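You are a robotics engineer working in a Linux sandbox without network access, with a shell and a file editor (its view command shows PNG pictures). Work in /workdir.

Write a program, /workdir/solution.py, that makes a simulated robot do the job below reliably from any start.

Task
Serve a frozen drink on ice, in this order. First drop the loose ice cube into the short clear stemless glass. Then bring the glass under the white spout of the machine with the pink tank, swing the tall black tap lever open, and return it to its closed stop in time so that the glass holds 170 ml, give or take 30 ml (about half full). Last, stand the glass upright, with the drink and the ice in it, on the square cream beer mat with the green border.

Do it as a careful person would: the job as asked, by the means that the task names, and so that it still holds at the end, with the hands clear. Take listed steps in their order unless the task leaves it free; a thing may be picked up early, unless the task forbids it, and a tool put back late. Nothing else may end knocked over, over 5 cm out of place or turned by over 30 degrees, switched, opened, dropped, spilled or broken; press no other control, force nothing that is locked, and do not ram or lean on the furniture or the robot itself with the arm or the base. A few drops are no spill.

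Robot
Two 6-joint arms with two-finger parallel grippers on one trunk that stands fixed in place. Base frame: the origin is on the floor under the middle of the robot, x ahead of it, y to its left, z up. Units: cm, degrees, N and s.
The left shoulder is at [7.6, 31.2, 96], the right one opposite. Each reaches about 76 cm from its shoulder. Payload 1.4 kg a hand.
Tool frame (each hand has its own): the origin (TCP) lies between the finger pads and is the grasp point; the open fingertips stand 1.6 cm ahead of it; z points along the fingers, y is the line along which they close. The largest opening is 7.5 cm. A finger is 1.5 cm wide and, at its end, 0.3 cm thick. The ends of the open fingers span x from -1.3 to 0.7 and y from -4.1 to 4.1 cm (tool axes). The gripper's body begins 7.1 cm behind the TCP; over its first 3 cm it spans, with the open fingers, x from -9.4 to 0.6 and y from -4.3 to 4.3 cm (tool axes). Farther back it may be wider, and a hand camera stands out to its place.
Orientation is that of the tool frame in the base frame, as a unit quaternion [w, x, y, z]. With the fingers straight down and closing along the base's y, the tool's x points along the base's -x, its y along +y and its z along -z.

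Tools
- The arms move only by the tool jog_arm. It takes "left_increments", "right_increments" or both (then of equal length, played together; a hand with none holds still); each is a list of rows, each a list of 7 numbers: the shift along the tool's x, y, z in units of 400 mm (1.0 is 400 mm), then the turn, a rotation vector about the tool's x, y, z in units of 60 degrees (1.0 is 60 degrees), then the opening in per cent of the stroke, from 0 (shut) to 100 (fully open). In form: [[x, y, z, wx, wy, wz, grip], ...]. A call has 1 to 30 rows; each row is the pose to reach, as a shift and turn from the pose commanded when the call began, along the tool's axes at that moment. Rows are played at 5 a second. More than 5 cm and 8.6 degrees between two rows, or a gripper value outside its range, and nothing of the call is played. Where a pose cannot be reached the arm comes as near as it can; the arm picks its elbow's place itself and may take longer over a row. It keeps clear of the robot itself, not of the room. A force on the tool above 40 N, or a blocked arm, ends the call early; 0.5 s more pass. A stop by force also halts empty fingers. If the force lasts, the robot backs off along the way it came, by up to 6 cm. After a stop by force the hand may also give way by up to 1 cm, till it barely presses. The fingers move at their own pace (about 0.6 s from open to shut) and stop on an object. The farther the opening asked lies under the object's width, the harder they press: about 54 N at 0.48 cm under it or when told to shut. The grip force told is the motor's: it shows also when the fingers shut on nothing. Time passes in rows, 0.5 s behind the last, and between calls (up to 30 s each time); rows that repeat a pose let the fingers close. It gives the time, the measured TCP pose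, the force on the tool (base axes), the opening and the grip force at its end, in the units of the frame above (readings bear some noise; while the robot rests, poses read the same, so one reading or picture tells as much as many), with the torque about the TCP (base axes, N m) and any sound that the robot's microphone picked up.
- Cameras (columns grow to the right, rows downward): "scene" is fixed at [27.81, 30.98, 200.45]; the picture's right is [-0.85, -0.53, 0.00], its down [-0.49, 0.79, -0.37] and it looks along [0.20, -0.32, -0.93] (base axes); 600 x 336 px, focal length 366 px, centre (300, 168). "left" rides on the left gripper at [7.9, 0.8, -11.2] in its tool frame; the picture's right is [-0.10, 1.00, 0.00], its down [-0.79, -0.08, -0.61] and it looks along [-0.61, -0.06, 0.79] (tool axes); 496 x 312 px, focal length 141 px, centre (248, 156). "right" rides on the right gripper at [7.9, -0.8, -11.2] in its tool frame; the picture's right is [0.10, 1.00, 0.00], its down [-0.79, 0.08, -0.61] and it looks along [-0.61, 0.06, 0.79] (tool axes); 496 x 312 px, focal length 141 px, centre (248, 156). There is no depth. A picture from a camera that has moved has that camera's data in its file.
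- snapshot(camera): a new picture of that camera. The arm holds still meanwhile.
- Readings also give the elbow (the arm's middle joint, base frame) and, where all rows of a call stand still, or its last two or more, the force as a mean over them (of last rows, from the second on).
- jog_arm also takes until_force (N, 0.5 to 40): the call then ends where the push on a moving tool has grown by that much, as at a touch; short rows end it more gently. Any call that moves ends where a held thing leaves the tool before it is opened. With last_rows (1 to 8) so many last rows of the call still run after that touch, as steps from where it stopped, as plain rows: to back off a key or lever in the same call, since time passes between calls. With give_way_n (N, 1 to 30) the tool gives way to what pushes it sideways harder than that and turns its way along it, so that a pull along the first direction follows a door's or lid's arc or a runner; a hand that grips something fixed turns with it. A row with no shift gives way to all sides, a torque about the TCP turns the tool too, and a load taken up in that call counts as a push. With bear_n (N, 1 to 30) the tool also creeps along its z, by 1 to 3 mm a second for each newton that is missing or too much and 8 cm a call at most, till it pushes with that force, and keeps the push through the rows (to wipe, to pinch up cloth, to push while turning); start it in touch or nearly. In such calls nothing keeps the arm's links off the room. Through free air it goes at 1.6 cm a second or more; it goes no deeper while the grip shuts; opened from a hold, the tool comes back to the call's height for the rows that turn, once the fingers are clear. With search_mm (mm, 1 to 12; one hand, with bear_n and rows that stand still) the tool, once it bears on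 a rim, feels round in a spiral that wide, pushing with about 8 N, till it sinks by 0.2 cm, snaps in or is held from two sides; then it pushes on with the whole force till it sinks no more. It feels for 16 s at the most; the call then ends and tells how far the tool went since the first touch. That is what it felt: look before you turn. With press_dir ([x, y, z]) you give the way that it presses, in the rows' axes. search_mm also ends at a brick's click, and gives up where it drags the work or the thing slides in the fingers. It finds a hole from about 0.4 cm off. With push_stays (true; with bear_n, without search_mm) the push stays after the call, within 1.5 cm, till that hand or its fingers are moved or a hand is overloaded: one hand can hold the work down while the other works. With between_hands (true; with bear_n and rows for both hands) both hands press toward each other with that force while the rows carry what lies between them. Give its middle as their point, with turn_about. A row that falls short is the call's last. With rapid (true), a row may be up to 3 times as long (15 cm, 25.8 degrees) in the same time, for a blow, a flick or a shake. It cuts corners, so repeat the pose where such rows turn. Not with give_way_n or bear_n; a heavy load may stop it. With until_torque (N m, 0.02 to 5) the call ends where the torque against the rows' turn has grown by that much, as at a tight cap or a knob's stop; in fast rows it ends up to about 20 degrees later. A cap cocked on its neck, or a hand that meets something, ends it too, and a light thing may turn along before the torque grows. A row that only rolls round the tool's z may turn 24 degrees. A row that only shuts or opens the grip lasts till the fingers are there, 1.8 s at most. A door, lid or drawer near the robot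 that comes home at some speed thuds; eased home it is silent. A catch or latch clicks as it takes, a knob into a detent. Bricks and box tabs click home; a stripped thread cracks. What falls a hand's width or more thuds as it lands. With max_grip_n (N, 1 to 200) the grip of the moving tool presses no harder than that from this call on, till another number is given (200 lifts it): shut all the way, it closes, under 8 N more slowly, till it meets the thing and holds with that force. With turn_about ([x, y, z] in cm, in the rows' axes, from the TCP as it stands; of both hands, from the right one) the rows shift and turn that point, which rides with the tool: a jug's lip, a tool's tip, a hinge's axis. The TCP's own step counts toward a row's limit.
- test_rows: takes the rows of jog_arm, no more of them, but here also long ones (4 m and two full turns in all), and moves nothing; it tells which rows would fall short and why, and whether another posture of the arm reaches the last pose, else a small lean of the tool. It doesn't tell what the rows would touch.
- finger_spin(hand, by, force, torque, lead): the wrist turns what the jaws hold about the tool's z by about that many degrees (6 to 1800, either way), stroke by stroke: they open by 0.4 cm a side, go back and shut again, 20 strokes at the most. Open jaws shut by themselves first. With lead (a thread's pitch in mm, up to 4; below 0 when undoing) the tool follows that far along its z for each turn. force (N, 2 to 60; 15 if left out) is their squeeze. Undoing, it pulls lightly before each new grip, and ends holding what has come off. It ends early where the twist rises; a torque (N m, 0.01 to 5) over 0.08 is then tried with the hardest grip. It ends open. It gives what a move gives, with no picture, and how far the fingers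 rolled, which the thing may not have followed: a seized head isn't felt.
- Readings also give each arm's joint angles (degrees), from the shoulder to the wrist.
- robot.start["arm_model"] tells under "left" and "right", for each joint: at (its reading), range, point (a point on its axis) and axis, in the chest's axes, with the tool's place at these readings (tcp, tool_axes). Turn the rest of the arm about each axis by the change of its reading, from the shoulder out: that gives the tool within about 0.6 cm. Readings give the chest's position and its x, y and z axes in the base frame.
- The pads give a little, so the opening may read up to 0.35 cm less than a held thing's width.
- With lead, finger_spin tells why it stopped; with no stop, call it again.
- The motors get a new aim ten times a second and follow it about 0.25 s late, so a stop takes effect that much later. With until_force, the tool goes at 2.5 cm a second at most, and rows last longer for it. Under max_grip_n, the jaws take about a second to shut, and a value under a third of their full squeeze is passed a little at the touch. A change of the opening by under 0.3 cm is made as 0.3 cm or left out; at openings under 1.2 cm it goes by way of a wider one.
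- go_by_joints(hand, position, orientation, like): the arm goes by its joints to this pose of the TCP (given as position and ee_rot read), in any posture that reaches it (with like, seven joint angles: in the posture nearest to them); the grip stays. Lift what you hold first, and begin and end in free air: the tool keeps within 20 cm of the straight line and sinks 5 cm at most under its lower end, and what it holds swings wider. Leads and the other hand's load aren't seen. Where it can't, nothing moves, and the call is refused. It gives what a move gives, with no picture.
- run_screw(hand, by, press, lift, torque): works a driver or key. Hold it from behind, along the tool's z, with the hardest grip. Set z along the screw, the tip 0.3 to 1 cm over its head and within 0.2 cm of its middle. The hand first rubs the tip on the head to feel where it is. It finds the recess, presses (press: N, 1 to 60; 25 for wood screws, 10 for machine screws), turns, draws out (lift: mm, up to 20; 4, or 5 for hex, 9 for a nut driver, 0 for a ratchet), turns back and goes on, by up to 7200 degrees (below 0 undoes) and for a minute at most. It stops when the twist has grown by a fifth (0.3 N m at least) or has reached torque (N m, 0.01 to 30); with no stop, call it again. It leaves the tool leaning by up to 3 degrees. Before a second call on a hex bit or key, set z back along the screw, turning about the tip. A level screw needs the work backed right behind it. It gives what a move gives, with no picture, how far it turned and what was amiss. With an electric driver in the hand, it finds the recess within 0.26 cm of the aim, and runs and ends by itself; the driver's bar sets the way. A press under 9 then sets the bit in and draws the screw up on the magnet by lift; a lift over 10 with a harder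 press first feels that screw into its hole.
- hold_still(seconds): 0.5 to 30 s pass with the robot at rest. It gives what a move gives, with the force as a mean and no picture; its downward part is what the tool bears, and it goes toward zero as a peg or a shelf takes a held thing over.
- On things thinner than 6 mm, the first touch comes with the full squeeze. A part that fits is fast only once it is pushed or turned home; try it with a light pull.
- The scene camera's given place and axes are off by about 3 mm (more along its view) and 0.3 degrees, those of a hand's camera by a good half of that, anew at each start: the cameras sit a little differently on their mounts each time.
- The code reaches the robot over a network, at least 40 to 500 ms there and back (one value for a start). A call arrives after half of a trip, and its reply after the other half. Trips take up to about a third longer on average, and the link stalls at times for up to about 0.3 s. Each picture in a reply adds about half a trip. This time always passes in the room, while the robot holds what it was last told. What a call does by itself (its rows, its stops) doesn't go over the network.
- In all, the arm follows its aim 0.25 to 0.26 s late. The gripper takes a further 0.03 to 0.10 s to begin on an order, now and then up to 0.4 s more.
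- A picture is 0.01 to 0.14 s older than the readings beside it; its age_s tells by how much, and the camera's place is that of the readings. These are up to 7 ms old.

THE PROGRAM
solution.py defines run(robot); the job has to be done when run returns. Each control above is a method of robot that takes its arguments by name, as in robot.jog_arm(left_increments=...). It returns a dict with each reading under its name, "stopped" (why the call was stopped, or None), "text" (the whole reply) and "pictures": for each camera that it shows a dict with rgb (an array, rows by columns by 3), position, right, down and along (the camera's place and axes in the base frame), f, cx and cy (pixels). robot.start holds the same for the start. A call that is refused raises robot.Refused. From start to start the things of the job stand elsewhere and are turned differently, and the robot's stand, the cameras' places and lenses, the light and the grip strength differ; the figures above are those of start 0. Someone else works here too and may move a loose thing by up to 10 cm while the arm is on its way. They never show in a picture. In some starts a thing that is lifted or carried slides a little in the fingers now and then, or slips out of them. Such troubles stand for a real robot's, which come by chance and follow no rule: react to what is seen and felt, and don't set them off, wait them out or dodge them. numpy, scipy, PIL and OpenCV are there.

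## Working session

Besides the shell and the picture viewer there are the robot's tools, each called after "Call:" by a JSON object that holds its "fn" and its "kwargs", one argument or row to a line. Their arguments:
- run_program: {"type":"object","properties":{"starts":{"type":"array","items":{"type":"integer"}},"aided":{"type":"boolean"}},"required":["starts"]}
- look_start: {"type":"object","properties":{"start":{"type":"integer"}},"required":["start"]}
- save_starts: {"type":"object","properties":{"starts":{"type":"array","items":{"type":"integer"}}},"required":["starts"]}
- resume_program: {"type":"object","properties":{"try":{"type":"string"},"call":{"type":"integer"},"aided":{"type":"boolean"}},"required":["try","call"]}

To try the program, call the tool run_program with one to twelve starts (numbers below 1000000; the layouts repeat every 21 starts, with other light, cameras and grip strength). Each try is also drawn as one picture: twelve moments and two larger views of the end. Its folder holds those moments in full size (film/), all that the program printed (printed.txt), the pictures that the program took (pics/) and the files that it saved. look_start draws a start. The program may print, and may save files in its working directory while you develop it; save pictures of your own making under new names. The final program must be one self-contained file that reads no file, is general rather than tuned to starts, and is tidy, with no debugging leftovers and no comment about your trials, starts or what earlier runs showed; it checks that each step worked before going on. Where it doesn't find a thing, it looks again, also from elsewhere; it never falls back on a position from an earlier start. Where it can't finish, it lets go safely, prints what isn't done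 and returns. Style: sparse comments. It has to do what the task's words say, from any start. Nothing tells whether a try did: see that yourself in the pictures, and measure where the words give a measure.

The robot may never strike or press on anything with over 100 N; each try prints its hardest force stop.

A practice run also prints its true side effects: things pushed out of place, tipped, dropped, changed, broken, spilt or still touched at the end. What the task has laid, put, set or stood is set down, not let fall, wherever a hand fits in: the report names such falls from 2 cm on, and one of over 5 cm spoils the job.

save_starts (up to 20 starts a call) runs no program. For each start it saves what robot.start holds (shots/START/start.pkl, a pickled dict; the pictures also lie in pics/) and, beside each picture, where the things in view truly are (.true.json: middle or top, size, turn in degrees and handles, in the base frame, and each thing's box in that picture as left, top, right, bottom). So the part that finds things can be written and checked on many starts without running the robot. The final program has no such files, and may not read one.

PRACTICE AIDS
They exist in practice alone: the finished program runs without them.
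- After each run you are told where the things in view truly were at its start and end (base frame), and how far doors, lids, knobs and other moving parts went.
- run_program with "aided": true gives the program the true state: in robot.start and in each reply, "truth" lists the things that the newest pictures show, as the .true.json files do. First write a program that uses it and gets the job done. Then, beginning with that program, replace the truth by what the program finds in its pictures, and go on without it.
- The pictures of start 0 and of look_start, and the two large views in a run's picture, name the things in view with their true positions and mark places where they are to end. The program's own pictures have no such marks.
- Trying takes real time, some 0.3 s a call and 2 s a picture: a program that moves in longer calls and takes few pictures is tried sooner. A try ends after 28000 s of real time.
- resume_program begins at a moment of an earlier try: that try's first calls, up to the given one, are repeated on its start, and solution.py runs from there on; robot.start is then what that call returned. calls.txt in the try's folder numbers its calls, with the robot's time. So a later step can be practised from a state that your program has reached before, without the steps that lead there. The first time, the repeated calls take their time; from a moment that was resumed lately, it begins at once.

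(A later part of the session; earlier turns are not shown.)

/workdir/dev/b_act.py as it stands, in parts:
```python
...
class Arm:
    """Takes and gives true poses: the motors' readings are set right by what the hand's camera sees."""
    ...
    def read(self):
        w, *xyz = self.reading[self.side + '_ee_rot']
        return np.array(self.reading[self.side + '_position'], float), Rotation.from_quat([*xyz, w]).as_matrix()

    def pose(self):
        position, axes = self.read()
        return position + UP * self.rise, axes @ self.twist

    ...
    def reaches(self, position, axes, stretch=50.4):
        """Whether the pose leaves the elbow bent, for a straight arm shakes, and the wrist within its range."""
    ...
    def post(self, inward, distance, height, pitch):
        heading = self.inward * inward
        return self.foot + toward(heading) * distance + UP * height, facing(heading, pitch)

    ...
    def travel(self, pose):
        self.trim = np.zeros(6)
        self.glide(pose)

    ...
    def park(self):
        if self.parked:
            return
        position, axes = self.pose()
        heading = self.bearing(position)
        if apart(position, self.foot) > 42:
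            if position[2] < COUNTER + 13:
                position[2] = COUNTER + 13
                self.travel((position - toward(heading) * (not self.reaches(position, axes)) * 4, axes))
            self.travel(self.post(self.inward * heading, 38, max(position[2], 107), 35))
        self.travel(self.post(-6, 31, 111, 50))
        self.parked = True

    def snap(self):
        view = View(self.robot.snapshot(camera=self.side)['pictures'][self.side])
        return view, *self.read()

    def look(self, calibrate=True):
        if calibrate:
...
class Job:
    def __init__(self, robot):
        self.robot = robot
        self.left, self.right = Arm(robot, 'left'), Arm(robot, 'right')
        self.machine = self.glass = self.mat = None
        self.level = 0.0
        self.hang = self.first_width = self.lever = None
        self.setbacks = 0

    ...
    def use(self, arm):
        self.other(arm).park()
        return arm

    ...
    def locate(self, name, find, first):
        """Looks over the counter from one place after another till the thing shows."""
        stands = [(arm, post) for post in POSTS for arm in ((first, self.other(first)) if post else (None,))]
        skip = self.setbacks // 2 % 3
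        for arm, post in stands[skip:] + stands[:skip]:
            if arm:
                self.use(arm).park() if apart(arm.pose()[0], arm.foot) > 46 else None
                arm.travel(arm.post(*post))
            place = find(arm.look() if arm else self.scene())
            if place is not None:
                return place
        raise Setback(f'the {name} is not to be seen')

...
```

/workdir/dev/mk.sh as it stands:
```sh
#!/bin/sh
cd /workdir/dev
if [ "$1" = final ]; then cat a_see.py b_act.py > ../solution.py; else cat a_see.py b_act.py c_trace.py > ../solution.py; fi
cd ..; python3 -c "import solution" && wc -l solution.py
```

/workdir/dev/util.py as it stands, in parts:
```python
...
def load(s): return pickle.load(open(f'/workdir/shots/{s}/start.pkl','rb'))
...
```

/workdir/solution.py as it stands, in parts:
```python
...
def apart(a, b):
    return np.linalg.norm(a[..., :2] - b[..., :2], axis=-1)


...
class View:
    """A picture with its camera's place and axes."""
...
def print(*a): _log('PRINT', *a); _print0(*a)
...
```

```bash
cd /workdir && python3 - <<'E'
import re
s=open('dev/b_act.py').read()
s=s.replace("""            self.travel(self.post(self.inward * heading, 38, max(position[2], 107), 35))
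""","""            self.travel(self.post(self.inward * heading, 37, np.clip(position[2], 107, 118), 30))
""")
s=s.replace("""    def snap(self):
        view = View(self.robot.snapshot(camera=self.side)['pictures'][self.side])
        return view, *self.read()

""","")
s=s.replace("""        self.level = 0.0
        self.hang = self.first_width = self.lever = None
""","""        self.level = self.amount = 0.0
        self.cube = self.hang = self.first_width = self.lever = None
""")
s=s.replace("""                self.use(arm).park() if apart(arm.pose()[0], arm.foot) > 46 else None
                arm.travel(arm.post(*post))
""","""                if apart(self.use(arm).pose()[0], arm.foot) > 46:
                    arm.park()
                arm.travel(arm.post(*post))
""")
open('dev/b_act.py','w').write(s)
E
sh dev/mk.sh && python3 - <<'E'
import solution as S, numpy as np, pickle
class R: start=pickle.load(open('shots/0/start.pkl','rb'))
a=S.Arm(R,'right')
for p in [(0,37,118,30),(0,37,107,30),(-6,31,111,50),(20,39,115,45),(32,44,113,42),(6,42,115,45),(5,34,118,20),(15,30,118,24),(-8,32,118,24),(0,27,104,72),(0,28,107,66)]:
    print(p,a.reaches(*a.post(*p)))
E
```

```text
1094 solution.py
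(0, 37, 118, 30) True
(0, 37, 107, 30) True
(-6, 31, 111, 50) True
(20, 39, 115, 45) True
(32, 44, 113, 42) True
(6, 42, 115, 45) True
(5, 34, 118, 20) True
(15, 30, 118, 24) True
(-8, 32, 118, 24) True
(0, 27, 104, 72) True
(0, 28, 107, 66) True
```

Call:
{"fn": "run_program", "kwargs": {
  "starts": [2],
  "aided": true
}}

```text
start 2: the program ran to its end; ended at 467 s after 253 calls; force stops 1, the hardest at 40 N; side effects: none; picture: runs/014_start2/film.png
truly, at the start (base frame, cm): ice cube middle [50.9, 15.0, 91.2], turned 158.0 degrees; juice glass middle [49.6, -3.6, 94.6], turned -113.0 degrees; beer mat middle [60.9, 14.2, 90.1], turned 58.0 degrees; wine valve stopper middle [48.4, 33.0, 91.5], turned 90.0 degrees; finished riesling bottle middle [55.0, 45.0, 105.1], turned -90.0 degrees; frozen drink machine stir switch middle [66.3, -21.5, 109.4], turned to -20.0 degrees (shut -20.0, open 20.0); lid middle [55.0, 45.0, 119.5], turned -90.0 degrees; tongs middle [55.5, 65.3, 91.5], turned 100.0 degrees; mixer cabinet left door middle [48.9, 28.7, 47.0], turned to 0.0 degrees (shut 0.0, open 100.0); frozen drink tap middle [59.2, -29.0, 126.5], turned to -0.0 degrees (shut 0.0, open 35.0)
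truly, at the end (base frame, cm): juice glass middle [62.0, 14.7, 94.8], turned -112.0 degrees; beer mat middle [61.6, 14.0, 90.1], turned 58.0 degrees; wine valve stopper middle [48.4, 33.0, 91.5], turned 90.0 degrees; lid middle [55.0, 45.0, 119.5], turned -90.0 degrees; finished riesling bottle middle [55.0, 45.0, 105.1], turned -90.0 degrees; frozen drink tap middle [59.2, -29.0, 126.5], turned to -0.0 degrees (shut 0.0, open 35.0); wine valve stopper middle [58.4, 33.0, 91.5], turned 90.0 degrees; frozen drink machine chill switch middle [66.3, -36.5, 109.4], turned to -20.0 degrees (shut -20.0, open 20.0); frozen drink machine stir switch middle [66.3, -21.5, 109.4], turned to -20.0 degrees (shut -20.0, open 20.0); wine dispenser red wine button middle [67.3, -55.5, 113.8], slid to -0.0 (shut 0.0, open 0.3); glass froster frost button middle [74.4, 41.0, 115.2], slid to -0.0 (shut 0.0, open 0.3)
truly, parts that move: frozen drink machine stir switch turns from -20 (shut) to 20 (open) degrees: -20 at the start, -20 to -20 on the way, -20 at the end; mixer cabinet left door turns from 0 (shut) to 100 (open) degrees: 0 at the start, 0 to 0 on the way, 0 at the end; frozen drink tap turns from 0 (shut) to 35 (open) degrees: -0 at the start, -0 to 6.3 on the way, -0 at the end; glass froster frost button slides from 0 (shut) to 3 (open) mm: -0 at the start, -0 to -0 on the way, -0 at the end; frozen drink machine chill switch turns from -20 (shut) to 20 (open) degrees: -20 at the start, -20 to -20 on the way, -20 at the end; soda carbonator head slides from 0 (shut) to 40 (open) mm: 1.2 at the start, 1.2 to 1.2 on the way, 1.2 at the end; wine dispenser red wine button slides from 0 (shut) to 3 (open) mm: -0 at the start, -0 to -0 on the way, -0 at the end; wine dispenser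 size dial turns from 0 (shut) to 120 (open) degrees: 60 at the start, 60 to 60 on the way, 60 at the end
Setback: the right arm stopped: stopped in row 3 (right hand): the force on the tool passed its limit at 40 N (the readings are from after the stop); the commanded pose is now the measured one
Served about 173 ml on ice.
```

```bash
cd /workdir && cut -c1-200 runs/014_start2/trace.txt | head -330
```

```text
      TRUE cube [50.9, 15.0, 91.2] 0 None
      TRUE glass [49.6, -3.6, 94.6] 0 None
      TRUE mat [60.9, 14.2, 90.1] 0 None
      TRUE tap [59.2, -29.0, 126.5] None -0.0
#1 t3 l [ 33.   30.  103.5] [-0.  72.8  0. ] trim [0. 0. 0.] w 7.49 F [0.0, 0.0, -1.6] travel<unfold<survey<_run_code<_run_module_as_main
#2 t4 l [ 34.   30.  106.7] [ 0.  66.6  0.1] trim [0. 0. 0.] w 7.49 F [0.5, 1.2, -0.6] travel<unfold<survey<_run_code<_run_module_as_main
#3 t6 l [ 36.8  33.2 110.9] [ 6.  50.8  0.1] trim [0. 0. 0.] w 7.49 F [4.0, -1.7, 4.1] travel<park<unfold<survey<_run_code<_run_module_as_main
   #5 snap left
      look l twist [ 1.1 -2.2 -1.6] rise 0.00 survey<_run_code<_run_module_as_main
#6 t12 r [ 33.1 -30.  103.5] [ 0.2 72.9 -0.1] trim [0. 0. 0.] w 7.49 F [-1.4, 1.2, -4.2] travel<unfold<survey<_run_code<_run_module_as_main
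#7 t13 r [ 34.  -30.  106.6] [ 0.1 66.7 -0.1] trim [0. 0. 0.] w 7.49 F [-1.5, -0.1, -3.7] travel<unfold<survey<_run_code<_run_module_as_main
#8 t16 r [ 36.9 -33.3 110.8] [-5.8 50.7 -0.1] trim [0. 0. 0.] w 7.49 F [1.4, 0.8, 0.7] travel<park<unfold<survey<_run_code<_run_module_as_main
   #10 snap right
      look r twist [-0.1  1.5  1. ] rise 0.00 survey<_run_code<_run_module_as_main
#11 t21 r [ 39.9 -27.1 117.9] [ 4.9 20.4  0.3] trim [0. 0. 0.] w 7.49 F [2.1, -0.5, 2.3] travel<survey<_run_code<_run_module_as_main
   #13 snap right
      look r twist [0.1 1.4 1. ] rise 0.00 sight_machine<survey<_run_code<_run_module_as_main
      find_machine 0.74 [ 62.   -28.95  90.55] (0.4s)
#14 t26 r [ 36.9 -33.2 111. ] [-6.  49.8  0.1] trim [0. 0. 0.] w 7.49 F [-2.0, 1.0, -2.1] travel<park<use<survey<_run_code<_run_module_as_main
#15 t29 l [ 42.6  16.6 115.2] [-19.9  44.6  -0.2] trim [0. 0. 0.] w 7.49 F [-4.6, 1.9, -6.9] travel<survey<_run_code<_run_module_as_main
   #17 snap left
      look l twist [ 0.6 -2.  -1.5] rise 0.00 survey<_run_code<_run_module_as_main
      find_mat 0.83 [ 61.59  14.26  89.28 -32.  ] | 0.32 [ 59.94  12.25  89.6  -31.5 ] (0.6s)
#18 t36 l [ 36.8  33.2 110.9] [ 6.  50.4  0. ] trim [0. 0. 0.] w 7.49 F [1.1, -0.3, -0.6] travel<park<use<locate<locate_glass<add_ice<_run_code<_run_m
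#19 t39 r [ 42.5 -16.8 115.1] [19.4 44.8 -0.2] trim [0. 0. 0.] w 7.49 F [-3.8, -1.9, -4.0] travel<locate<locate_glass<add_ice<_run_code<_run_module_as_
   #21 snap right
      look r twist [0.3 1.7 1. ] rise -0.55 locate<locate_glass<add_ice<_run_code<_run_module_as_main
      find_glass 0.48 [49.84 -3.03 89.35] | 0.47 [49.87 -2.98 89.23] (1.1s)
#22 t46 r [ 37.  -32.9 110.9] [-5.9 50.2  0.1] trim [0. 0. 0.] w 7.49 F [2.2, 0.8, 3.6] travel<park<use<locate<locate_ice<add_ice<_run_code<_run_mod
#23 t49 l [ 42.5  16.8 114.8] [-19.5  44.9  -0.1] trim [0. 0. 0.] w 7.49 F [-3.0, 2.0, -3.8] travel<locate<locate_ice<add_ice<_run_code<_run_module_as_ma
   #25 snap left
      look l twist [ 0.5 -2.  -1.5] rise 0.87 locate<locate_ice<add_ice<_run_code<_run_module_as_main
      find_ice 0.93 [ 51.85  14.89  90.82 -24.  ] | 0.65 [71.26 50.27 89.88 -6.  ] (0.7s)
#26 t55 l [ 41.5   2.7 108.5] [-37.4  39.6  -0.2] trim [0. 0. 0.] w 7.49 F [-0.2, -0.1, 2.0] travel<sight_glass<add_ice<_run_code<_run_module_as_main
   #28 snap left
      look l twist [ 0.2 -1.7 -1.2] rise 0.87 sight_glass<add_ice<_run_code<_run_module_as_main
      find_glass 0.72 [50.43 -3.66 90.1 ] | 0.72 [50.47 -3.7  90.07] (0.4s)
#29 t60 l [ 42.8  17.6 103.2] [-18.3  53.3   0.2] trim [0. 0. 0.] w 4.99 F [4.8, -3.1, 3.6] travel<take_ice<add_ice<_run_code<_run_module_as_main
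   #32 snap left
      look l twist [ 0.7 -2.  -1.4] rise 0.82 sight_ice<take_ice<add_ice<_run_code<_run_module_as_main
      find_ice 0.88 [ 50.67  15.49  92.17 -15.  ] | 0.63 [52.5  14.78 89.82 27.  ] (0.5s)
#33 t67 l [48.5 16.  96.3] [-18.4  54.4  -0.1] trim [0. 0. 0.] w 4.99 F [-4.4, 1.5, -0.7] reach<take_ice<add_ice<_run_code<_run_module_as_main
   #35 snap left
      look l twist [ 0.7 -2.  -1.4] rise 0.57 sight_ice<take_ice<add_ice<_run_code<_run_module_as_main
      find_ice 0.89 [ 51.64  15.09  90.88 -15.  ] | 0.68 [58.87 14.7  91.14  6.  ] (0.5s)
#36 t73 l [50.8 15.2 92.7] [-18.4  53.5  -0. ] trim [0. 0. 0.] w 4.99 F [-1.8, -1.2, 1.9] reach<take_ice<add_ice<_run_code<_run_module_as_main
#37 t74 l [50.9 15.3 92. ] [-18.2  54.1  -0. ] trim [ 0.   0.1 -0.5] w 4.99 F [-1.4, -0.2, 1.6] reach<take_ice<add_ice<_run_code<_run_module_as_main
      TRUE cube [51.0, 15.0, 91.2] 0 None
#38 t78 l [50.9 15.4 92. ] [-18.3  54.    0.1] trim [ 0.   0.1 -0.5] w 2.34 F [-0.6, 0.5, 1.9] grip<take_ice<add_ice<_run_code<_run_module_as_main
      TRUE cube [49.8, 15.3, 93.2] 2 None
#39 t79 l [49.8 15.7 94.1] [-18.4  55.5   0. ] trim [ 0.   0.1 -0.5] w 2.34 F [-0.8, 0.9, -2.7] take_ice<add_ice<_run_code<_run_module_as_main
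      TRUE cube [49.4, 15.0, 101.5] 8 None
#40 t82 l [ 49.2  15.3 102.2] [-18.9  46.   -0. ] trim [0. 0. 0.] w 2.34 F [-1.3, 0.2, -3.3] travel<take_ice<add_ice<_run_code<_run_module_as_main
      TRUE cube [48.9, -2.7, 101.3] 16 None
#41 t84 l [ 48.9  -2.3 102. ] [-36.9  37.5  -0.2] trim [0. 0. 0.] w 2.34 F [-3.4, 3.7, -2.2] travel<hover<add_ice<_run_code<_run_module_as_main
      TRUE cube [49.0, -2.7, 101.3] 16 None
   #43 snap left
      look l twist [ 0.4 -1.6 -1.1] rise 0.70 hover<add_ice<_run_code<_run_module_as_main
      refine 0.25 [50.32 -3.83 90.09]
      TRUE cube [49.9, -3.7, 100.7] 10 None
#44 t89 l [ 49.9  -3.2 101.5] [-37.   44.4   0.2] trim [0. 0. 0.] w 2.34 F [-4.3, 2.8, -1.2] reach<add_ice<_run_code<_run_module_as_main
      TRUE cube [49.7, -3.2, 91.7] 180 None
      TRUE glass [49.6, -3.7, 94.6] 0 None
      SOUND ['heard: thud']
#45 t91 l [ 49.9  -3.3 101.5] [-37.2  44.5   0.2] trim [0. 0. 0.] w 4.16 F [-4.3, 4.1, -1.3] grip<add_ice<_run_code<_run_module_as_main
#46 t93 l [ 49.2  -2.7 102.4] [-37.1  46.2   0.2] trim [0. 0. 0.] w 4.16 F [0.6, 0.3, -3.0] add_ice<_run_code<_run_module_as_main
#47 t95 l [ 42.5   2.2 107.7] [-37.3  40.3   0.2] trim [0. 0. 0.] w 7.46 F [3.7, -1.9, 1.8] travel<sight_glass<add_ice<_run_code<_run_module_as_main
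   #49 snap left
      look l twist [ 0.3 -1.6 -1.2] rise 0.70 sight_glass<add_ice<_run_code<_run_module_as_main
      find_glass 0.72 [50.43 -3.68 89.98] | 0.71 [50.46 -3.73 89.9 ] (0.4s)
      find_ice 0.90 [50.63 -3.33 91.59 18.  ] (0.1s)
#50 t100 l [ 35.6   7.5 107.6] [-37.   30.4  -0. ] trim [0. 0. 0.] w 7.46 F [3.9, -2.8, 4.3] travel<park<use<take_glass<bring_to_spout<_run_code<_run_mod
#51 t104 l [ 36.7  33.1 110.9] [ 6.1 49.7  0. ] trim [0. 0. 0.] w 7.46 F [-2.8, -0.2, -2.7] travel<park<use<take_glass<bring_to_spout<_run_code<_run_mod
#52 t107 r [ 41.4  -9.1 107.7] [30.2 40.8  0. ] trim [0. 0. 0.] w 7.49 F [-1.7, -1.5, -2.2] travel<sight_glass<take_glass<bring_to_spout<_run_code<_run_
   #54 snap right
      look r twist [0.4 1.7 0.9] rise -0.55 sight_glass<take_glass<bring_to_spout<_run_code<_run_module_
      find_glass 0.77 [49.5  -3.3  89.99] | 0.77 [49.52 -3.3  89.98] (0.4s)
#55 t112 r [ 48.   -4.6 102.2] [31.2 37.4  0.1] trim [0. 0. 0.] w 7.49 F [-4.1, -2.5, -1.9] travel<hover<take_glass<bring_to_spout<_run_code<_run_module
   #57 snap right
      look r twist [0.4 1.8 0.9] rise -0.55 hover<take_glass<bring_to_spout<_run_code<_run_module_as_mai
      refine 0.29 [49.34 -3.29 90.18]
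#58 t118 r [ 49.5  -3.3 100.2] [31.4 21.5 -0.1] trim [0. 0. 0.] w 7.49 F [4.3, 2.4, 0.0] reach<take_glass<bring_to_spout<_run_code<_run_module_as_mai
#59 t119 r [49.5 -3.3 98.4] [31.6 20.6 -0.2] trim [0. 0. 0.] w 7.49 F [2.0, 0.8, 2.8] reach<take_glass<bring_to_spout<_run_code<_run_module_as_mai
#60 t121 r [49.5 -3.3 97.8] [31.5 20.7 -0.1] trim [-0.1  0.  -0.6] w 7.49 F [-0.1, -0.3, 3.2] reach<take_glass<bring_to_spout<_run_code<_run_module_as_mai
      TRUE cube [49.7, -3.3, 91.7] 180 None
      TRUE glass [49.7, -3.7, 94.6] 0 None
#61 t123 r [49.5 -3.3 97.8] [31.5 20.8 -0. ] trim [-0.1  0.  -0.6] w 7.01 F [0.3, -0.6, 1.5] grip<take_glass<bring_to_spout<_run_code<_run_module_as_main
      TRUE cube [49.4, -3.5, 91.7] 179 None
      TRUE glass [49.4, -3.9, 94.7] 1 None
#62 t124 r [49.3 -3.4 97.9] [31.5 22.3 -0.1] trim [-0.1  0.  -0.6] w 7.01 F [0.0, -0.3, -2.7] reach<hold_glass<carry<bring_to_spout<_run_code<_run_module_
      TRUE cube [48.9, -3.8, 91.9] 177 None
      TRUE glass [49.0, -4.1, 94.8] 3 None
#63 t126 r [49.  -3.6 98.1] [31.5 23.4  0.1] trim [-0.   0.1  0.8] w 7.01 F [0.3, -0.1, -4.9] reach<hold_glass<carry<bring_to_spout<_run_code<_run_module_
      TRUE cube [49.4, -3.4, 93.0] 179 None
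      TRUE glass [49.4, -3.8, 95.9] 1 None
#64 t128 r [49.4 -3.4 99.2] [31.8 22.2 -0. ] trim [0.4 0.4 2.1] w 7.01 F [0.9, 0.5, -4.4] reach<hold_glass<carry<bring_to_spout<_run_code<_run_module_
      TRUE cube [60.4, -12.0, 94.5] 179 None
      TRUE glass [60.3, -12.4, 97.4] 1 None
#65 t132 r [ 60.3 -12.4 100.6] [18.1 20.4  0.8] trim [0.4 0.4 2.1] w 7.01 F [-5.1, -1.0, -1.7] reach<hold_glass<carry<bring_to_spout<_run_code<_run_module_
      TRUE cube [60.7, -12.5, 94.0] 179 None
      TRUE glass [60.5, -13.0, 96.9] 1 None
#66 t133 r [ 60.6 -12.9 100.1] [17.2 20.6  0.4] trim [ 0.6 -0.1  1.2] w 7.01 F [-0.9, 0.7, 0.7] reach<hold_glass<carry<bring_to_spout<_run_code<_run_module_
      TRUE cube [60.7, -12.6, 93.6] 180 None
      TRUE glass [60.6, -13.0, 96.5] 0 None
#67 t134 r [ 60.6 -12.9  99.7] [17.4 20.8  0.1] trim [ 0.5 -0.1  0.7] w 7.01 F [-0.6, 0.0, -0.1] reach<hold_glass<carry<bring_to_spout<_run_code<_run_module_
      TRUE cube [60.4, -12.7, 94.2] 178 None
      TRUE glass [60.3, -13.1, 97.2] 2 None
#68 t136 r [ 60.4 -13.  100.5] [17.3 22.7  0.1] trim [ 0.5 -0.1  0.7] w 7.01 F [-0.6, 0.7, -4.5] reach<hold_glass<carry<bring_to_spout<_run_code<_run_module_
      TRUE cube [60.7, -12.7, 96.2] 179 None
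      TRUE glass [60.6, -13.1, 99.1] 1 None
#69 t138 r [ 60.7 -13.  102.5] [17.4 21.4 -0. ] trim [ 0.6 -0.   2.5] w 7.01 F [-1.0, -0.1, -4.1] reach<hold_glass<carry<bring_to_spout<_run_code<_run_module_
      TRUE cube [60.8, -21.1, 97.1] 179 None
      TRUE glass [60.6, -21.5, 100.0] 1 None
#70 t142 r [ 60.8 -22.3 103.1] [12.7 21.3  0.5] trim [ 0.6 -0.   2.5] w 6.98 F [-9.4, 15.2, -1.6] reach<hold_glass<carry<bring_to_spout<_run_code<_run_module_
      TRUE cube [60.7, -21.1, 97.1] 179 None
#71 t145 r [ 60.9 -22.7 103. ] [12.4 21.5  0.5] trim [ 1.4 -5.   2. ] w 6.98 F [-25.8, 21.7, -2.2] reach<hold_glass<carry<bring_to_spout<_run_code<_run_module_
      TRUE cube [60.1, -21.4, 96.5] 177 None
      TRUE glass [59.9, -21.6, 99.4] 3 None
      STOPPED clock: 146.5
left_position: [36.74, 33.17, 110.33]
left_ee_rot: [0.333, -0.042, 0.942, 0.025]
left_contact_force: [0.1, -0.1, 0.1]
left_torque: [0.0, 0.0, -0.01]
left_grip_width: 7.46
left_grasp_force: 0.1
left_joint angles: [-5.3, -13.1, 0.0, 93.4, 60.6, 90.9, -0.6]
left_elbow: [2.1, 29.62, 121.7]
right_position: [60.13, -21.79, 103.05]
right_ee_rot: [0.556, -0.115, 0.819, 0.078]
right_contact_fo
#72 t146 r [ 60.1 -21.8 102.5] [15.2 23.5  0.6] trim [0. 0. 0.] w 6.98 F [0.0, 1.0, 0.9] reach<hold_glass<carry<bring_to_spout<_run_code<_run_module_
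PRINT Setback: the right arm stopped: stopped in row 3 (right hand): the force on the tool passed its limit at 40 N (the readings are from after the stop); the commanded pose is now the measured one
      TRUE cube [60.8, -23.0, 95.2] 179 None
      TRUE glass [60.5, -23.1, 98.1] 1 None
#73 t148 r [ 60.5 -22.9 101.2] [ 5.9 21.2  0.1] trim [0. 0. 0.] w 6.98 F [0.2, -0.8, 0.9] reach<hold_glass<set_down<make_safe<_run_code<_run_module_as
      TRUE cube [60.7, -22.2, 95.1] 180 None
      TRUE glass [60.4, -22.3, 98.0] 0 None
#74 t150 r [ 60.4 -22.  101.2] [ 7.7 21.2 -0.1] trim [-0.3  1.   0.2] w 6.98 F [-1.0, 0.6, -0.1] reach<hold_glass<set_down<make_safe<_run_code<_run_module_as
      TRUE cube [60.6, -21.9, 95.0] 179 None
      TRUE glass [60.3, -22.0, 98.0] 1 None
#75 t151 r [ 60.3 -21.8 101.2] [ 8.4 21.2  0.1] trim [-0.5  1.2  0.4] w 6.98 F [2.5, -0.3, -1.2] reach<hold_glass<set_down<make_safe<_run_code<_run_module_as
      TRUE cube [60.9, -21.7, 94.8] 178 None
      TRUE glass [60.5, -21.9, 97.7] 2 None
#76 t153 r [ 60.4 -21.6 100.8] [ 6.1 19.5 -0.1] trim [-0.5  1.2  0. ] w 6.98 F [-1.0, -0.8, 1.2] hold_glass<set_down<make_safe<_run_code<_run_module_as_main
      TRUE cube [61.2, -22.2, 94.8] 178 None
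      TRUE glass [60.8, -22.3, 97.7] 2 None
#77 t155 r [ 60.7 -22.3 100.8] [ 3.8 18.9  0.1] trim [0. 0. 0.] w 6.98 F [-6.0, -1.5, 0.6] set_down<make_safe<_run_code<_run_module_as_main
      TRUE cube [61.3, -22.2, 94.7] 180 None
      TRUE glass [61.0, -22.3, 97.6] 0 None
#78 t157 r [ 60.8 -22.4 101. ] [ 3.6 18.4  0.1] trim [0. 0. 0.] w 7.49 F [-3.6, -0.5, -0.7] grip<set_down<make_safe<_run_code<_run_module_as_main
#79 t159 r [ 61.1 -22.3 103.2] [ 3.5 18.8  0. ] trim [0. 0. 0.] w 7.49 F [-0.3, 0.4, -2.7] set_down<make_safe<_run_code<_run_module_as_main
#80 t160 r [ 55.2 -23.1 104.5] [ 3.3 18.5 -0.1] trim [0. 0. 0.] w 7.49 F [4.0, 0.9, 0.8] set_down<make_safe<_run_code<_run_module_as_main
#81 t163 r [ 43.3 -24.8 106.7] [ 5.1 28.7  0.1] trim [0. 0. 0.] w 7.49 F [1.3, 0.8, -1.2] travel<park<make_safe<_run_code<_run_module_as_main
#82 t166 r [ 36.5 -32.9 110.4] [-8.8 48.2  0.6] trim [0. 0. 0.] w 7.49 F [-1.8, 2.3, -4.6] travel<park<make_safe<_run_code<_run_module_as_main
#83 t168 r [ 48.7 -24.1 109.6] [ 5.3 25.9  0.3] trim [0. 0. 0.] w 7.49 F [1.5, -0.2, 3.5] travel<sight_glass<take_glass<bring_to_spout<_run_code<_run_
   #85 snap right
      look r twist [0.3 1.5 1. ] rise -0.55 sight_glass<take_glass<bring_to_spout<_run_code<_run_module_
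      find_glass 0.49 [ 60.1  -22.16  93.55] | 0.49 [ 59.98 -22.2   93.56] (0.4s)
#86 t173 r [ 56.5 -23.2 104.4] [ 5.4 20.8  0.3] trim [0. 0. 0.] w 7.49 F [-5.5, 0.4, -1.0] travel<hover<take_glass<bring_to_spout<_run_code<_run_module
   #88 snap right
      look r twist [-0.   1.7  0.9] rise -0.73 hover<take_glass<bring_to_spout<_run_code<_run_module_as_mai
      refine 0.15 [ 60.66 -22.41  92.89]
#89 t178 r [ 60.8 -23.3 103.6] [ 5.3 20.   0.1] trim [0. 0. 0.] w 7.49 F [-7.6, -0.6, -2.3] reach<take_glass<bring_to_spout<_run_code<_run_module_as_mai
#90 t180 r [ 60.8 -22.6 103.6] [ 6.9 20.1  0.1] trim [-0.3  0.9 -0.3] w 7.49 F [-4.5, -1.3, -0.8] reach<take_glass<bring_to_spout<_run_code<_run_module_as_mai
#91 t181 r [ 60.6 -22.3 103.4] [ 7.7 20.7 -0.2] trim [-0.5  1.1 -0.6] w 7.49 F [-6.2, -1.0, -3.1] reach<take_glass<bring_to_spout<_run_code<_run_module_as_mai
#92 t182 r [ 60.6 -22.3 103.4] [ 7.7 20.7 -0.2] trim [-0.7  1.1 -0.8] w 7.49 F [-1.0, -0.3, -0.4] reach<take_glass<bring_to_spout<_run_code<_run_module_as_mai
#93 t184 r [ 60.6 -22.2 101. ] [ 7.7 20.7 -0.2] trim [-0.7  1.1 -0.8] w 7.49 F [0.1, -0.5, 2.3] reach<take_glass<bring_to_spout<_run_code<_run_module_as_mai
#94 t186 r [ 60.6 -22.3 100.8] [ 7.8 20.9  0. ] trim [-0.8  1.1 -1.1] w 7.49 F [-0.8, 0.1, 1.3] reach<take_glass<bring_to_spout<_run_code<_run_module_as_mai
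#95 t187 r [ 60.5 -22.4 100.6] [ 7.8 21.2  0.1] trim [-0.9  1.  -1.2] w 7.49 F [0.9, -0.1, 2.5] reach<take_glass<bring_to_spout<_run_code<_run_module_as_mai
      TRUE cube [61.4, -22.2, 94.7] 180 None
      TRUE glass [61.1, -22.4, 97.6] 0 None
#96 t189 r [ 60.5 -22.2 100.6] [ 7.8 21.1  0.1] trim [-0.9  1.  -1.2] w 6.91 F [-0.3, 0.4, 1.2] grip<take_glass<bring_to_spout<_run_code<_run_module_as_main
      TRUE cube [61.1, -22.3, 94.7] 179 None
      TRUE glass [60.9, -22.4, 97.6] 1 None
#97 t190 r [ 60.4 -22.2 100.7] [ 7.9 22.3  0.1] trim [-0.9  1.  -1.2] w 6.91 F [-2.2, -1.1, -3.1] reach<hold_glass<carry<bring_to_spout<_run_code<_run_module_
      TRUE cube [60.8, -22.2, 94.8] 178 None
      TRUE glass [60.6, -22.3, 97.7] 2 None
#98 t192 r [ 60.2 -22.4 100.8] [ 8.  23.3  0.1] trim [-0.7  0.9  0.2] w 6.91 F [3.4, 0.7, -1.6] reach<hold_glass<carry<bring_to_spout<_run_code<_run_module_
      TRUE cube [60.9, -22.2, 95.5] 178 None
      TRUE glass [60.6, -22.3, 98.4] 2 None
#99 t194 r [ 60.2 -22.5 101.6] [ 8.  22.6  0. ] trim [-0.5  0.9  1.5] w 6.91 F [0.1, 0.3, -5.9] reach<hold_glass<carry<bring_to_spout<_run_code<_run_module_
      TRUE cube [61.3, -22.2, 96.1] 180 None
      TRUE glass [61.0, -22.3, 99.0] 0 None
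#100 t195 r [ 60.4 -22.2 102.1] [ 8.2 21.3 -0. ] trim [-0.2  1.   2.1] w 6.91 F [-3.7, -1.9, -4.1] reach<hold_glass<carry<bring_to_spout<_run_code<_run_module_
      TRUE cube [62.0, -28.5, 96.5] 180 None
      TRUE glass [61.7, -28.6, 99.4] 0 None
#101 t198 r [ 61.1 -28.7 102.5] [ 1.6 20.6  0.1] trim [-0.2  1.   2.1] w 6.91 F [-0.7, 1.3, -3.6] reach<hold_glass<carry<bring_to_spout<_run_code<_run_module_
      TRUE cube [62.8, -28.8, 97.7] 178 None
      TRUE glass [62.4, -28.8, 100.6] 2 None
#102 t199 r [ 61.7 -29.  103.6] [ 1.2 19.5  0.1] trim [0.3 0.8 1.9] w 6.91 F [-7.9, 0.4, -2.8] reach<hold_glass<carry<bring_to_spout<_run_code<_run_module_
      TRUE cube [62.7, -28.8, 96.6] 180 None
      TRUE glass [62.4, -28.9, 99.5] 0 None
#103 t201 r [ 61.8 -29.  102.5] [ 1.  20.7  0.1] trim [0.3 0.8 0.7] w 6.91 F [-0.9, -0.4, -0.7] reach<hold_glass<carry<bring_to_spout<_run_code<_run_module_
      TRUE cube [62.9, -28.9, 95.8] 180 None
      TRUE glass [62.6, -28.9, 98.7] 0 None
#104 t202 r [ 62.  -29.  101.7] [ 0.8 20.7  0.1] trim [0.3 0.8 0.7] w 6.91 F [3.8, -0.2, 1.2] reach<hold_glass<set_down<bring_to_spout<_run_code<_run_modu
      TRUE cube [62.7, -28.9, 95.1] 180 None
      TRUE glass [62.4, -28.9, 98.0] 0 None
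#105 t204 r [ 61.8 -29.  101. ] [ 1.  21.   0.1] trim [0.1 0.9 0.2] w 6.91 F [0.8, -0.5, 1.2] reach<hold_glass<set_down<bring_to_spout<_run_code<_run_modu
      TRUE cube [63.1, -29.2, 94.7] 179 None
      TRUE glass [62.8, -29.3, 97.6] 1 None
#106 t206 r [ 62.1 -29.1 100.6] [-1.5 19.5  0.2] trim [0.1 0.9 0. ] w 6.91 F [-0.1, -0.7, 2.5] hold_glass<set_down<bring_to_spout<_run_code<_run_module_as_
      TRUE cube [63.2, -29.8, 94.8] 179 None
      TRUE glass [62.8, -29.8, 97.6] 1 None
#107 t207 r [ 62.1 -29.9 100.7] [-4.1 19.1  0.5] trim [0. 0. 0.] w 6.91 F [-2.0, 0.2, -0.7] set_down<bring_to_spout<_run_code<_run_module_as_main
      TRUE cube [63.2, -29.8, 94.7] 180 None
      TRUE glass [62.9, -29.8, 97.6] 0 None
#108 t209 r [ 62.2 -29.9 100.7] [-4.2 19.   0.4] trim [0. 0. 0.] w 7.49 F [-2.8, 0.0, -0.5] grip<set_down<bring_to_spout<_run_code<_run_module_as_main
#109 t211 r [ 62.3 -29.9 103.2] [-4.3 19.   0.3] trim [0. 0. 0.] w 7.49 F [0.2, 0.2, -2.9] set_down<bring_to_spout<_run_code<_run_module_as_main
#110 t213 r [ 56.5 -30.  104.4] [-4.2 18.6  0.4] trim [0. 0. 0.] w 7.49 F [5.3, -0.3, 1.4] set_down<bring_to_spout<_run_code<_run_module_as_main
#111 t215 r [ 50.1 -29.6 108.4] [-2.2 26.8  0.3] trim [0. 0. 0.] w 7.49 F [-0.8, -0.3, -3.0] travel<sight_glass<bring_to_spout<_run_code<_run_module_as_m
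   #113 snap right
      look r twist [0.1 1.6 1. ] rise -0.73 sight_glass<bring_to_spout<_run_code<_run_module_as_main
      find_glass 0.38 [ 62.82 -29.71  92.99] | 0.38 [ 62.75 -29.72  93.  ] (0.3s)
#114 t219 r [ 44.4 -29.1 114. ] [-2.7 22.3  0.1] trim [0. 0. 0.] w 7.49 F [2.4, -0.1, 2.5] travel<take_lever<fill<_run_code<_run_module_as_main
#115 t221 r [ 44.8 -29.  119.8] [-3.2 18.4  0.3] trim [0. 0. 0.] w 7.49 F [-2.4, -1.1, -4.4] travel<take_lever<fill<_run_code<_run_module_as_main
   #117 snap right
      look r twist [0.2 1.6 0.9] rise -0.72 sight_machine<take_lever<fill<_run_code<_run_module_as_main
      find_machine 0.71 [ 61.9  -28.85  89.75] (0.1s)
#118 t226 r [ 52.5 -29.3 129.2] [-2.9 -1.1  0.5] trim [0. 0. 0.] w 7.49 F [-2.2, -0.4, 0.1] travel<take_lever<fill<_run_code<_run_module_as_main
#119 t229 r [ 58.5 -29.6 129.9] [-2.9 -2.2  0.5] trim [0. 0. 0.] w 7.49 F [-3.8, -0.1, -3.7] reach<take_lever<fill<_run_code<_run_module_as_main
#120 t230 r [ 59.1 -29.  129.4] [-0.6 -0.  -0. ] trim [ 0.6  0.7 -0.4] w 7.49 F [-4.5, -0.1, -4.9] reach<take_lever<fill<_run_code<_run_module_as_main
#121 t235 r [ 59.1 -29.  129.4] [-0.6  0.3 -0.2] trim [ 0.6  0.7 -0.4] w 2.98 F [-3.0, -0.6, -0.1] grip<take_lever<fill<_run_code<_run_module_as_main
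#122 t240 l [ 40.5  -5.8 106.9] [-45.7  35.3   0.3] trim [0. 0. 0.] w 7.46 F [-2.5, 4.1, -3.4] travel<fill<_run_code<_run_module_as_main
#123 t243 l [ 50.2 -16.4 103.6] [-46.2  27.5   0.4] trim [0. 0. 0.] w 7.46 F [1.3, -2.6, -0.6] travel<fill<_run_code<_run_module_as_main
   #125 snap left
      look l twist [ 0.6 -1.3 -0.8] rise 0.71 fill<_run_code<_run_module_as_main
   #126 snap left
      look l twist [ 0.6 -1.3 -0.8] rise 0.71 gauge<fill<_run_code<_run_module_as_main
      gauge [ 61.9  -28.85  93.  ] 0 ml level 0.00
      TRUE cube [63.4, -29.8, 95.0] 180 None
      TRUE tap [59.1, -29.0, 126.5] None 0.9
#127 t250 r [ 58.8 -29.2 129.4] [-0.5 -5.6 -0.2] trim [ 0.6  0.7 -0.4] w 2.98 F [-5.7, 0.9, -1.0] swing<pour<fill<_run_code<_run_module_as_main
      TRUE cube [63.4, -29.8, 95.0] 178 None
   #129 snap left
      look l twist [ 0.6 -1.3 -0.8] rise 0.71 gauge<pour<fill<_run_code<_run_module_as_main
      gauge [ 64.14 -30.2   93.36] 82 ml level 3.40
   #131 snap left
      look l twist [ 0.6 -1.3 -0.8] rise 0.71 gauge<pour<fill<_run_code<_run_module_as_main
      gauge [ 63.48 -29.51  93.71] 72 ml level 3.16
   #133 snap left
      look l twist [ 0.6 -1.3 -0.8] rise 0.71 gauge<pour<fill<_run_code<_run_module_as_main
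      gauge [ 63.35 -29.37  93.79] 70 ml level 3.12
      TRUE tap [58.9, -29.0, 126.5] None 3.0
#134 t258 r [ 58.5 -29.  129.4] [-0.5 -7.7 -0.2] trim [ 0.6  0.7 -0.4] w 2.98 F [5.5, 0.4, 6.0] swing<pour<fill<_run_code<_run_module_as_main
      TRUE cube [63.4, -29.8, 95.1] 178 None
   #136 snap left
      look l twist [ 0.6 -1.3 -0.8] rise 0.71 gauge<pour<fill<_run_code<_run_module_as_main
      gauge [ 62.96 -28.95  93.98] 67 ml level 3.04
      TRUE cube [63.4, -29.8, 95.2] 178 None
   #138 snap left
      look l twist [ 0.6 -1.3 -0.8] rise 0.71 gauge<pour<fill<_run_code<_run_module_as_main
      gauge [ 63.03 -29.02  93.97] 70 ml level 3.12
      TRUE cube [63.4, -29.8, 95.3] 178 None
   #140 snap left
      look l twist [ 0.6 -1.3 -0.8] rise 0.71 gauge<pour<fill<_run_code<_run_module_as_main
      gauge [ 63.09 -29.09  93.9 ] 77 ml level 3.28
      TRUE cube [63.4, -29.8, 95.3] 177 None
      TRUE tap [58.6, -29.0, 126.4] None 6.2
#141 t265 r [ 58.  -29.  129.4] [ -0.5 -11.   -0.2] trim [ 0.6  0.7 -0.4] w 2.98 F [6.3, -0.2, 4.8] swing<pour<fill<_run_code<_run_module_as_main
      TRUE cube [63.4, -29.8, 95.5] 177 None
      TRUE tap [58.6, -29.0, 126.4] None 6.3
      TRUE cube [63.4, -29.8, 95.6] 178 None
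   #143 snap left
      look l twist [ 0.6 -1.3 -0.8] rise 0.71 gauge<pour<fill<_run_code<_run_module_as_main
      gauge [ 63.19 -29.13  93.89] 92 ml level 3.64
      TRUE cube [63.4, -29.8, 95.7] 178 None
      TRUE cube [63.4, -29.8, 95.8] 178 None
   #145 snap left
      look l twist [ 0.6 -1.3 -0.8] rise 0.71 gauge<pour<fill<_run_code<_run_module_as_main
      gauge [ 63.23 -29.24  93.92] 100 ml level 3.84
      TRUE cube [63.4, -29.8, 96.0] 178 None
      TRUE cube [63.4, -29.8, 96.1] 178 None
   #147 snap left
      look l twist [ 0.6 -1.3 -0.8] rise 0.71 gauge<pour<fill<_run_code<_run_module_as_main
      gauge [ 63.23 -29.24  93.92] 107 ml level 4.00
      TRUE cube [63.9, -30.2, 95.9] 140 None
      TRUE cube [64.3, -30.3, 96.2] 135 None
   #149 snap left
      look l twist [ 0.6 -1.3 -0.8] rise 0.71 gauge<pour<fill<_run_code<_run_module_as_main
      gauge [ 63.43 -29.45  93.83] 122 ml level 4.36
      TRUE cube [64.6, -30.6, 96.6] 95 None
      TRUE cube [64.6, -30.5, 96.6] 92 None
   #151 snap left
      look l twist [ 0.6 -1.3 -0.8] rise 0.71 gauge<pour<fill<_run_code<_run_module_as_main
      gauge [ 63.36 -29.38  93.89] 131 ml level 4.56
      TRUE cube [64.7, -30.5, 96.8] 91 None
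      TRUE cube [64.6, -30.5, 96.9] 91 None
   #153 snap left
      look l twist [ 0.6 -1.3 -0.8] rise 0.71 gauge<pour<fill<_run_code<_run_module_as_main
      gauge [ 63.49 -29.52  93.77] 143 ml level 4.84
      TRUE cube [64.6, -30.5, 97.1] 92 None
      TRUE cube [64.6, -30.5, 97.1] 91 None
   #155 snap left
      look l twist [ 0.6 -1.3 -0.8] rise 0.71 gauge<pour<fill<_run_code<_run_module_as_main
      gauge [ 63.39 -29.48  93.83] 151 ml level 5.04
      TRUE cube [64.5, -30.5, 97.6] 92 None
      TRUE tap [59.2, -29.0, 126.5] None -0.0
#156 t283 r [ 59.1 -29.  129.4] [-0.4  3.2 -0.1] trim [ 0.6  0.7 -0.4] w 2.98 F [2.7, 0.8, 7.0] swing<shut_lever<pour<fill<_run_code<_run_module_as_main
   #159 snap left
      look l twist [ 0.6 -1.3 -0.8] rise 0.71 gauge<fill<_run_code<_run_module_as_main
      gauge [ 63.69 -29.73  93.72] 173 ml level 5.56
#160 t289 r [ 59.2 -29.  129.5] [-0.3  2.6 -0. ] trim [ 0.6  0.7 -0.4] w 7.42 F [-1.4, 0.5, 0.2] grip<leave_lever<fill<_run_code<_run_module_as_main
#161 t291 r [ 48.6 -28.5 127.1] [-0.1  3.2 -0.2] trim [ 0.6  0.7 -0.4] w 7.42 F [1.9, -0.3, 3.8] leave_lever<fill<_run_code<_run_module_as_main
   #163 snap left
      look l twist [ 0.6 -1.3 -0.8] rise 0.71 gauge<fill<_run_code<_run_module_as_main
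      gauge [ 63.59 -29.69  93.74] 173 ml level 5.56
#164 t299 r [ 43.1 -28.7 117.8] [-0.7 28.4 -0. ] trim [0. 0. 0.] w 7.42 F [-2.6, 0.0, -5.9] travel<park<use<locate<locate_mat<serve<_run_code<_run_modul
#165 t301 r [ 37.  -32.9 110.7] [-8.8 47.7  0.2] trim [0. 0. 0.] w 7.42 F [2.7, 0.1, 3.7] travel<park<use<locate<locate_mat<serve<_run_code<_run_modul
#166 t305 l [ 31.9   2.9 107.1] [-46.2  29.1   0.4] trim [0. 0. 0.] w 7.46 F [2.1, -1.0, 1.5] travel<park<locate<locate_mat<serve<_run_code<_run_module_as
#167 t309 l [ 36.7  33.1 110.9] [ 5.9 49.3  0. ] trim [0. 0. 0.] w 7.46 F [-3.0, -1.8, -2.5] travel<park<locate<locate_mat<serve<_run_code<_run_module_as
#168 t312 l [ 42.5  16.8 115. ] [-19.2  44.5   0. ] trim [0. 0. 0.] w 7.46 F [-2.7, 2.5, -4.9] travel<locate<locate_mat<serve<_run_code<_run_module_as_main
   #170 snap left
      look l twist [ 0.5 -2.  -1.5] rise 0.71 locate<locate_mat<serve<_run_code<_run_module_as_main
      find_mat 0.84 [ 61.62  14.18  90.05 -32.5 ] | 0.53 [ 63.18  13.46  89.54 -32.5 ] (0.6s)
#171 t316 l [ 42.6  16.7 115.1] [-19.2  44.1   0. ] trim [0. 0. 0.] w 7.46 F [-3.3, 1.0, -5.0] travel<free_spot<move_aside<serve<_run_code<_run_module_as_m
   #173 snap left
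      look l twist [ 0.5 -2.  -1.5] rise 0.71 free_spot<move_aside<serve<_run_code<_run_module_as_main
#174 t322 l [ 36.8  33.1 111. ] [ 6.1 49.7  0.2] trim [0. 0. 0.] w 7.46 F [2.4, -1.2, 1.3] travel<park<use<take_glass<move_aside<serve<_run_code<_run_m
#175 t325 r [ 50.8 -30.3 109.4] [-2.9 26.2  0.7] trim [0. 0. 0.] w 7.42 F [-1.2, -0.2, 0.0] travel<sight_glass<take_glass<move_aside<serve<_run_code<_ru
   #177 snap right
      look r twist [0.2 1.7 1.1] rise -0.58 sight_glass<take_glass<move_aside<serve<_run_code<_run_modul
      find_drink 0.80 [ 62.26 -29.63  93.42] | 0.59 [ 62.88 -30.09  93.2 ] (0.1s)
#178 t329 r [ 58.1 -30.4 104.2] [-2.7 21.2  0.3] trim [0. 0. 0.] w 7.42 F [-4.0, 0.7, -0.6] travel<hover<take_glass<move_aside<serve<_run_code<_run_modu
   #180 snap right
      look r twist [0.1 1.7 1. ] rise -0.72 hover<take_glass<move_aside<serve<_run_code<_run_module_as_m
      refine 0.76 [ 62.27 -29.78  93.28]
      refine 0.77 [ 62.17 -29.73  93.3 ]
#181 t334 r [ 62.2 -30.5 104.1] [-2.7 19.3  0.4] trim [0. 0. 0.] w 7.42 F [-8.7, 0.4, -2.8] reach<take_glass<move_aside<serve<_run_code<_run_module_as_m
#182 t335 r [ 62.4 -30.  103.7] [-0.4 20.5 -0. ] trim [ 0.   0.8 -0.5] w 7.42 F [-4.8, 0.1, -0.8] reach<take_glass<move_aside<serve<_run_code<_run_module_as_m
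```

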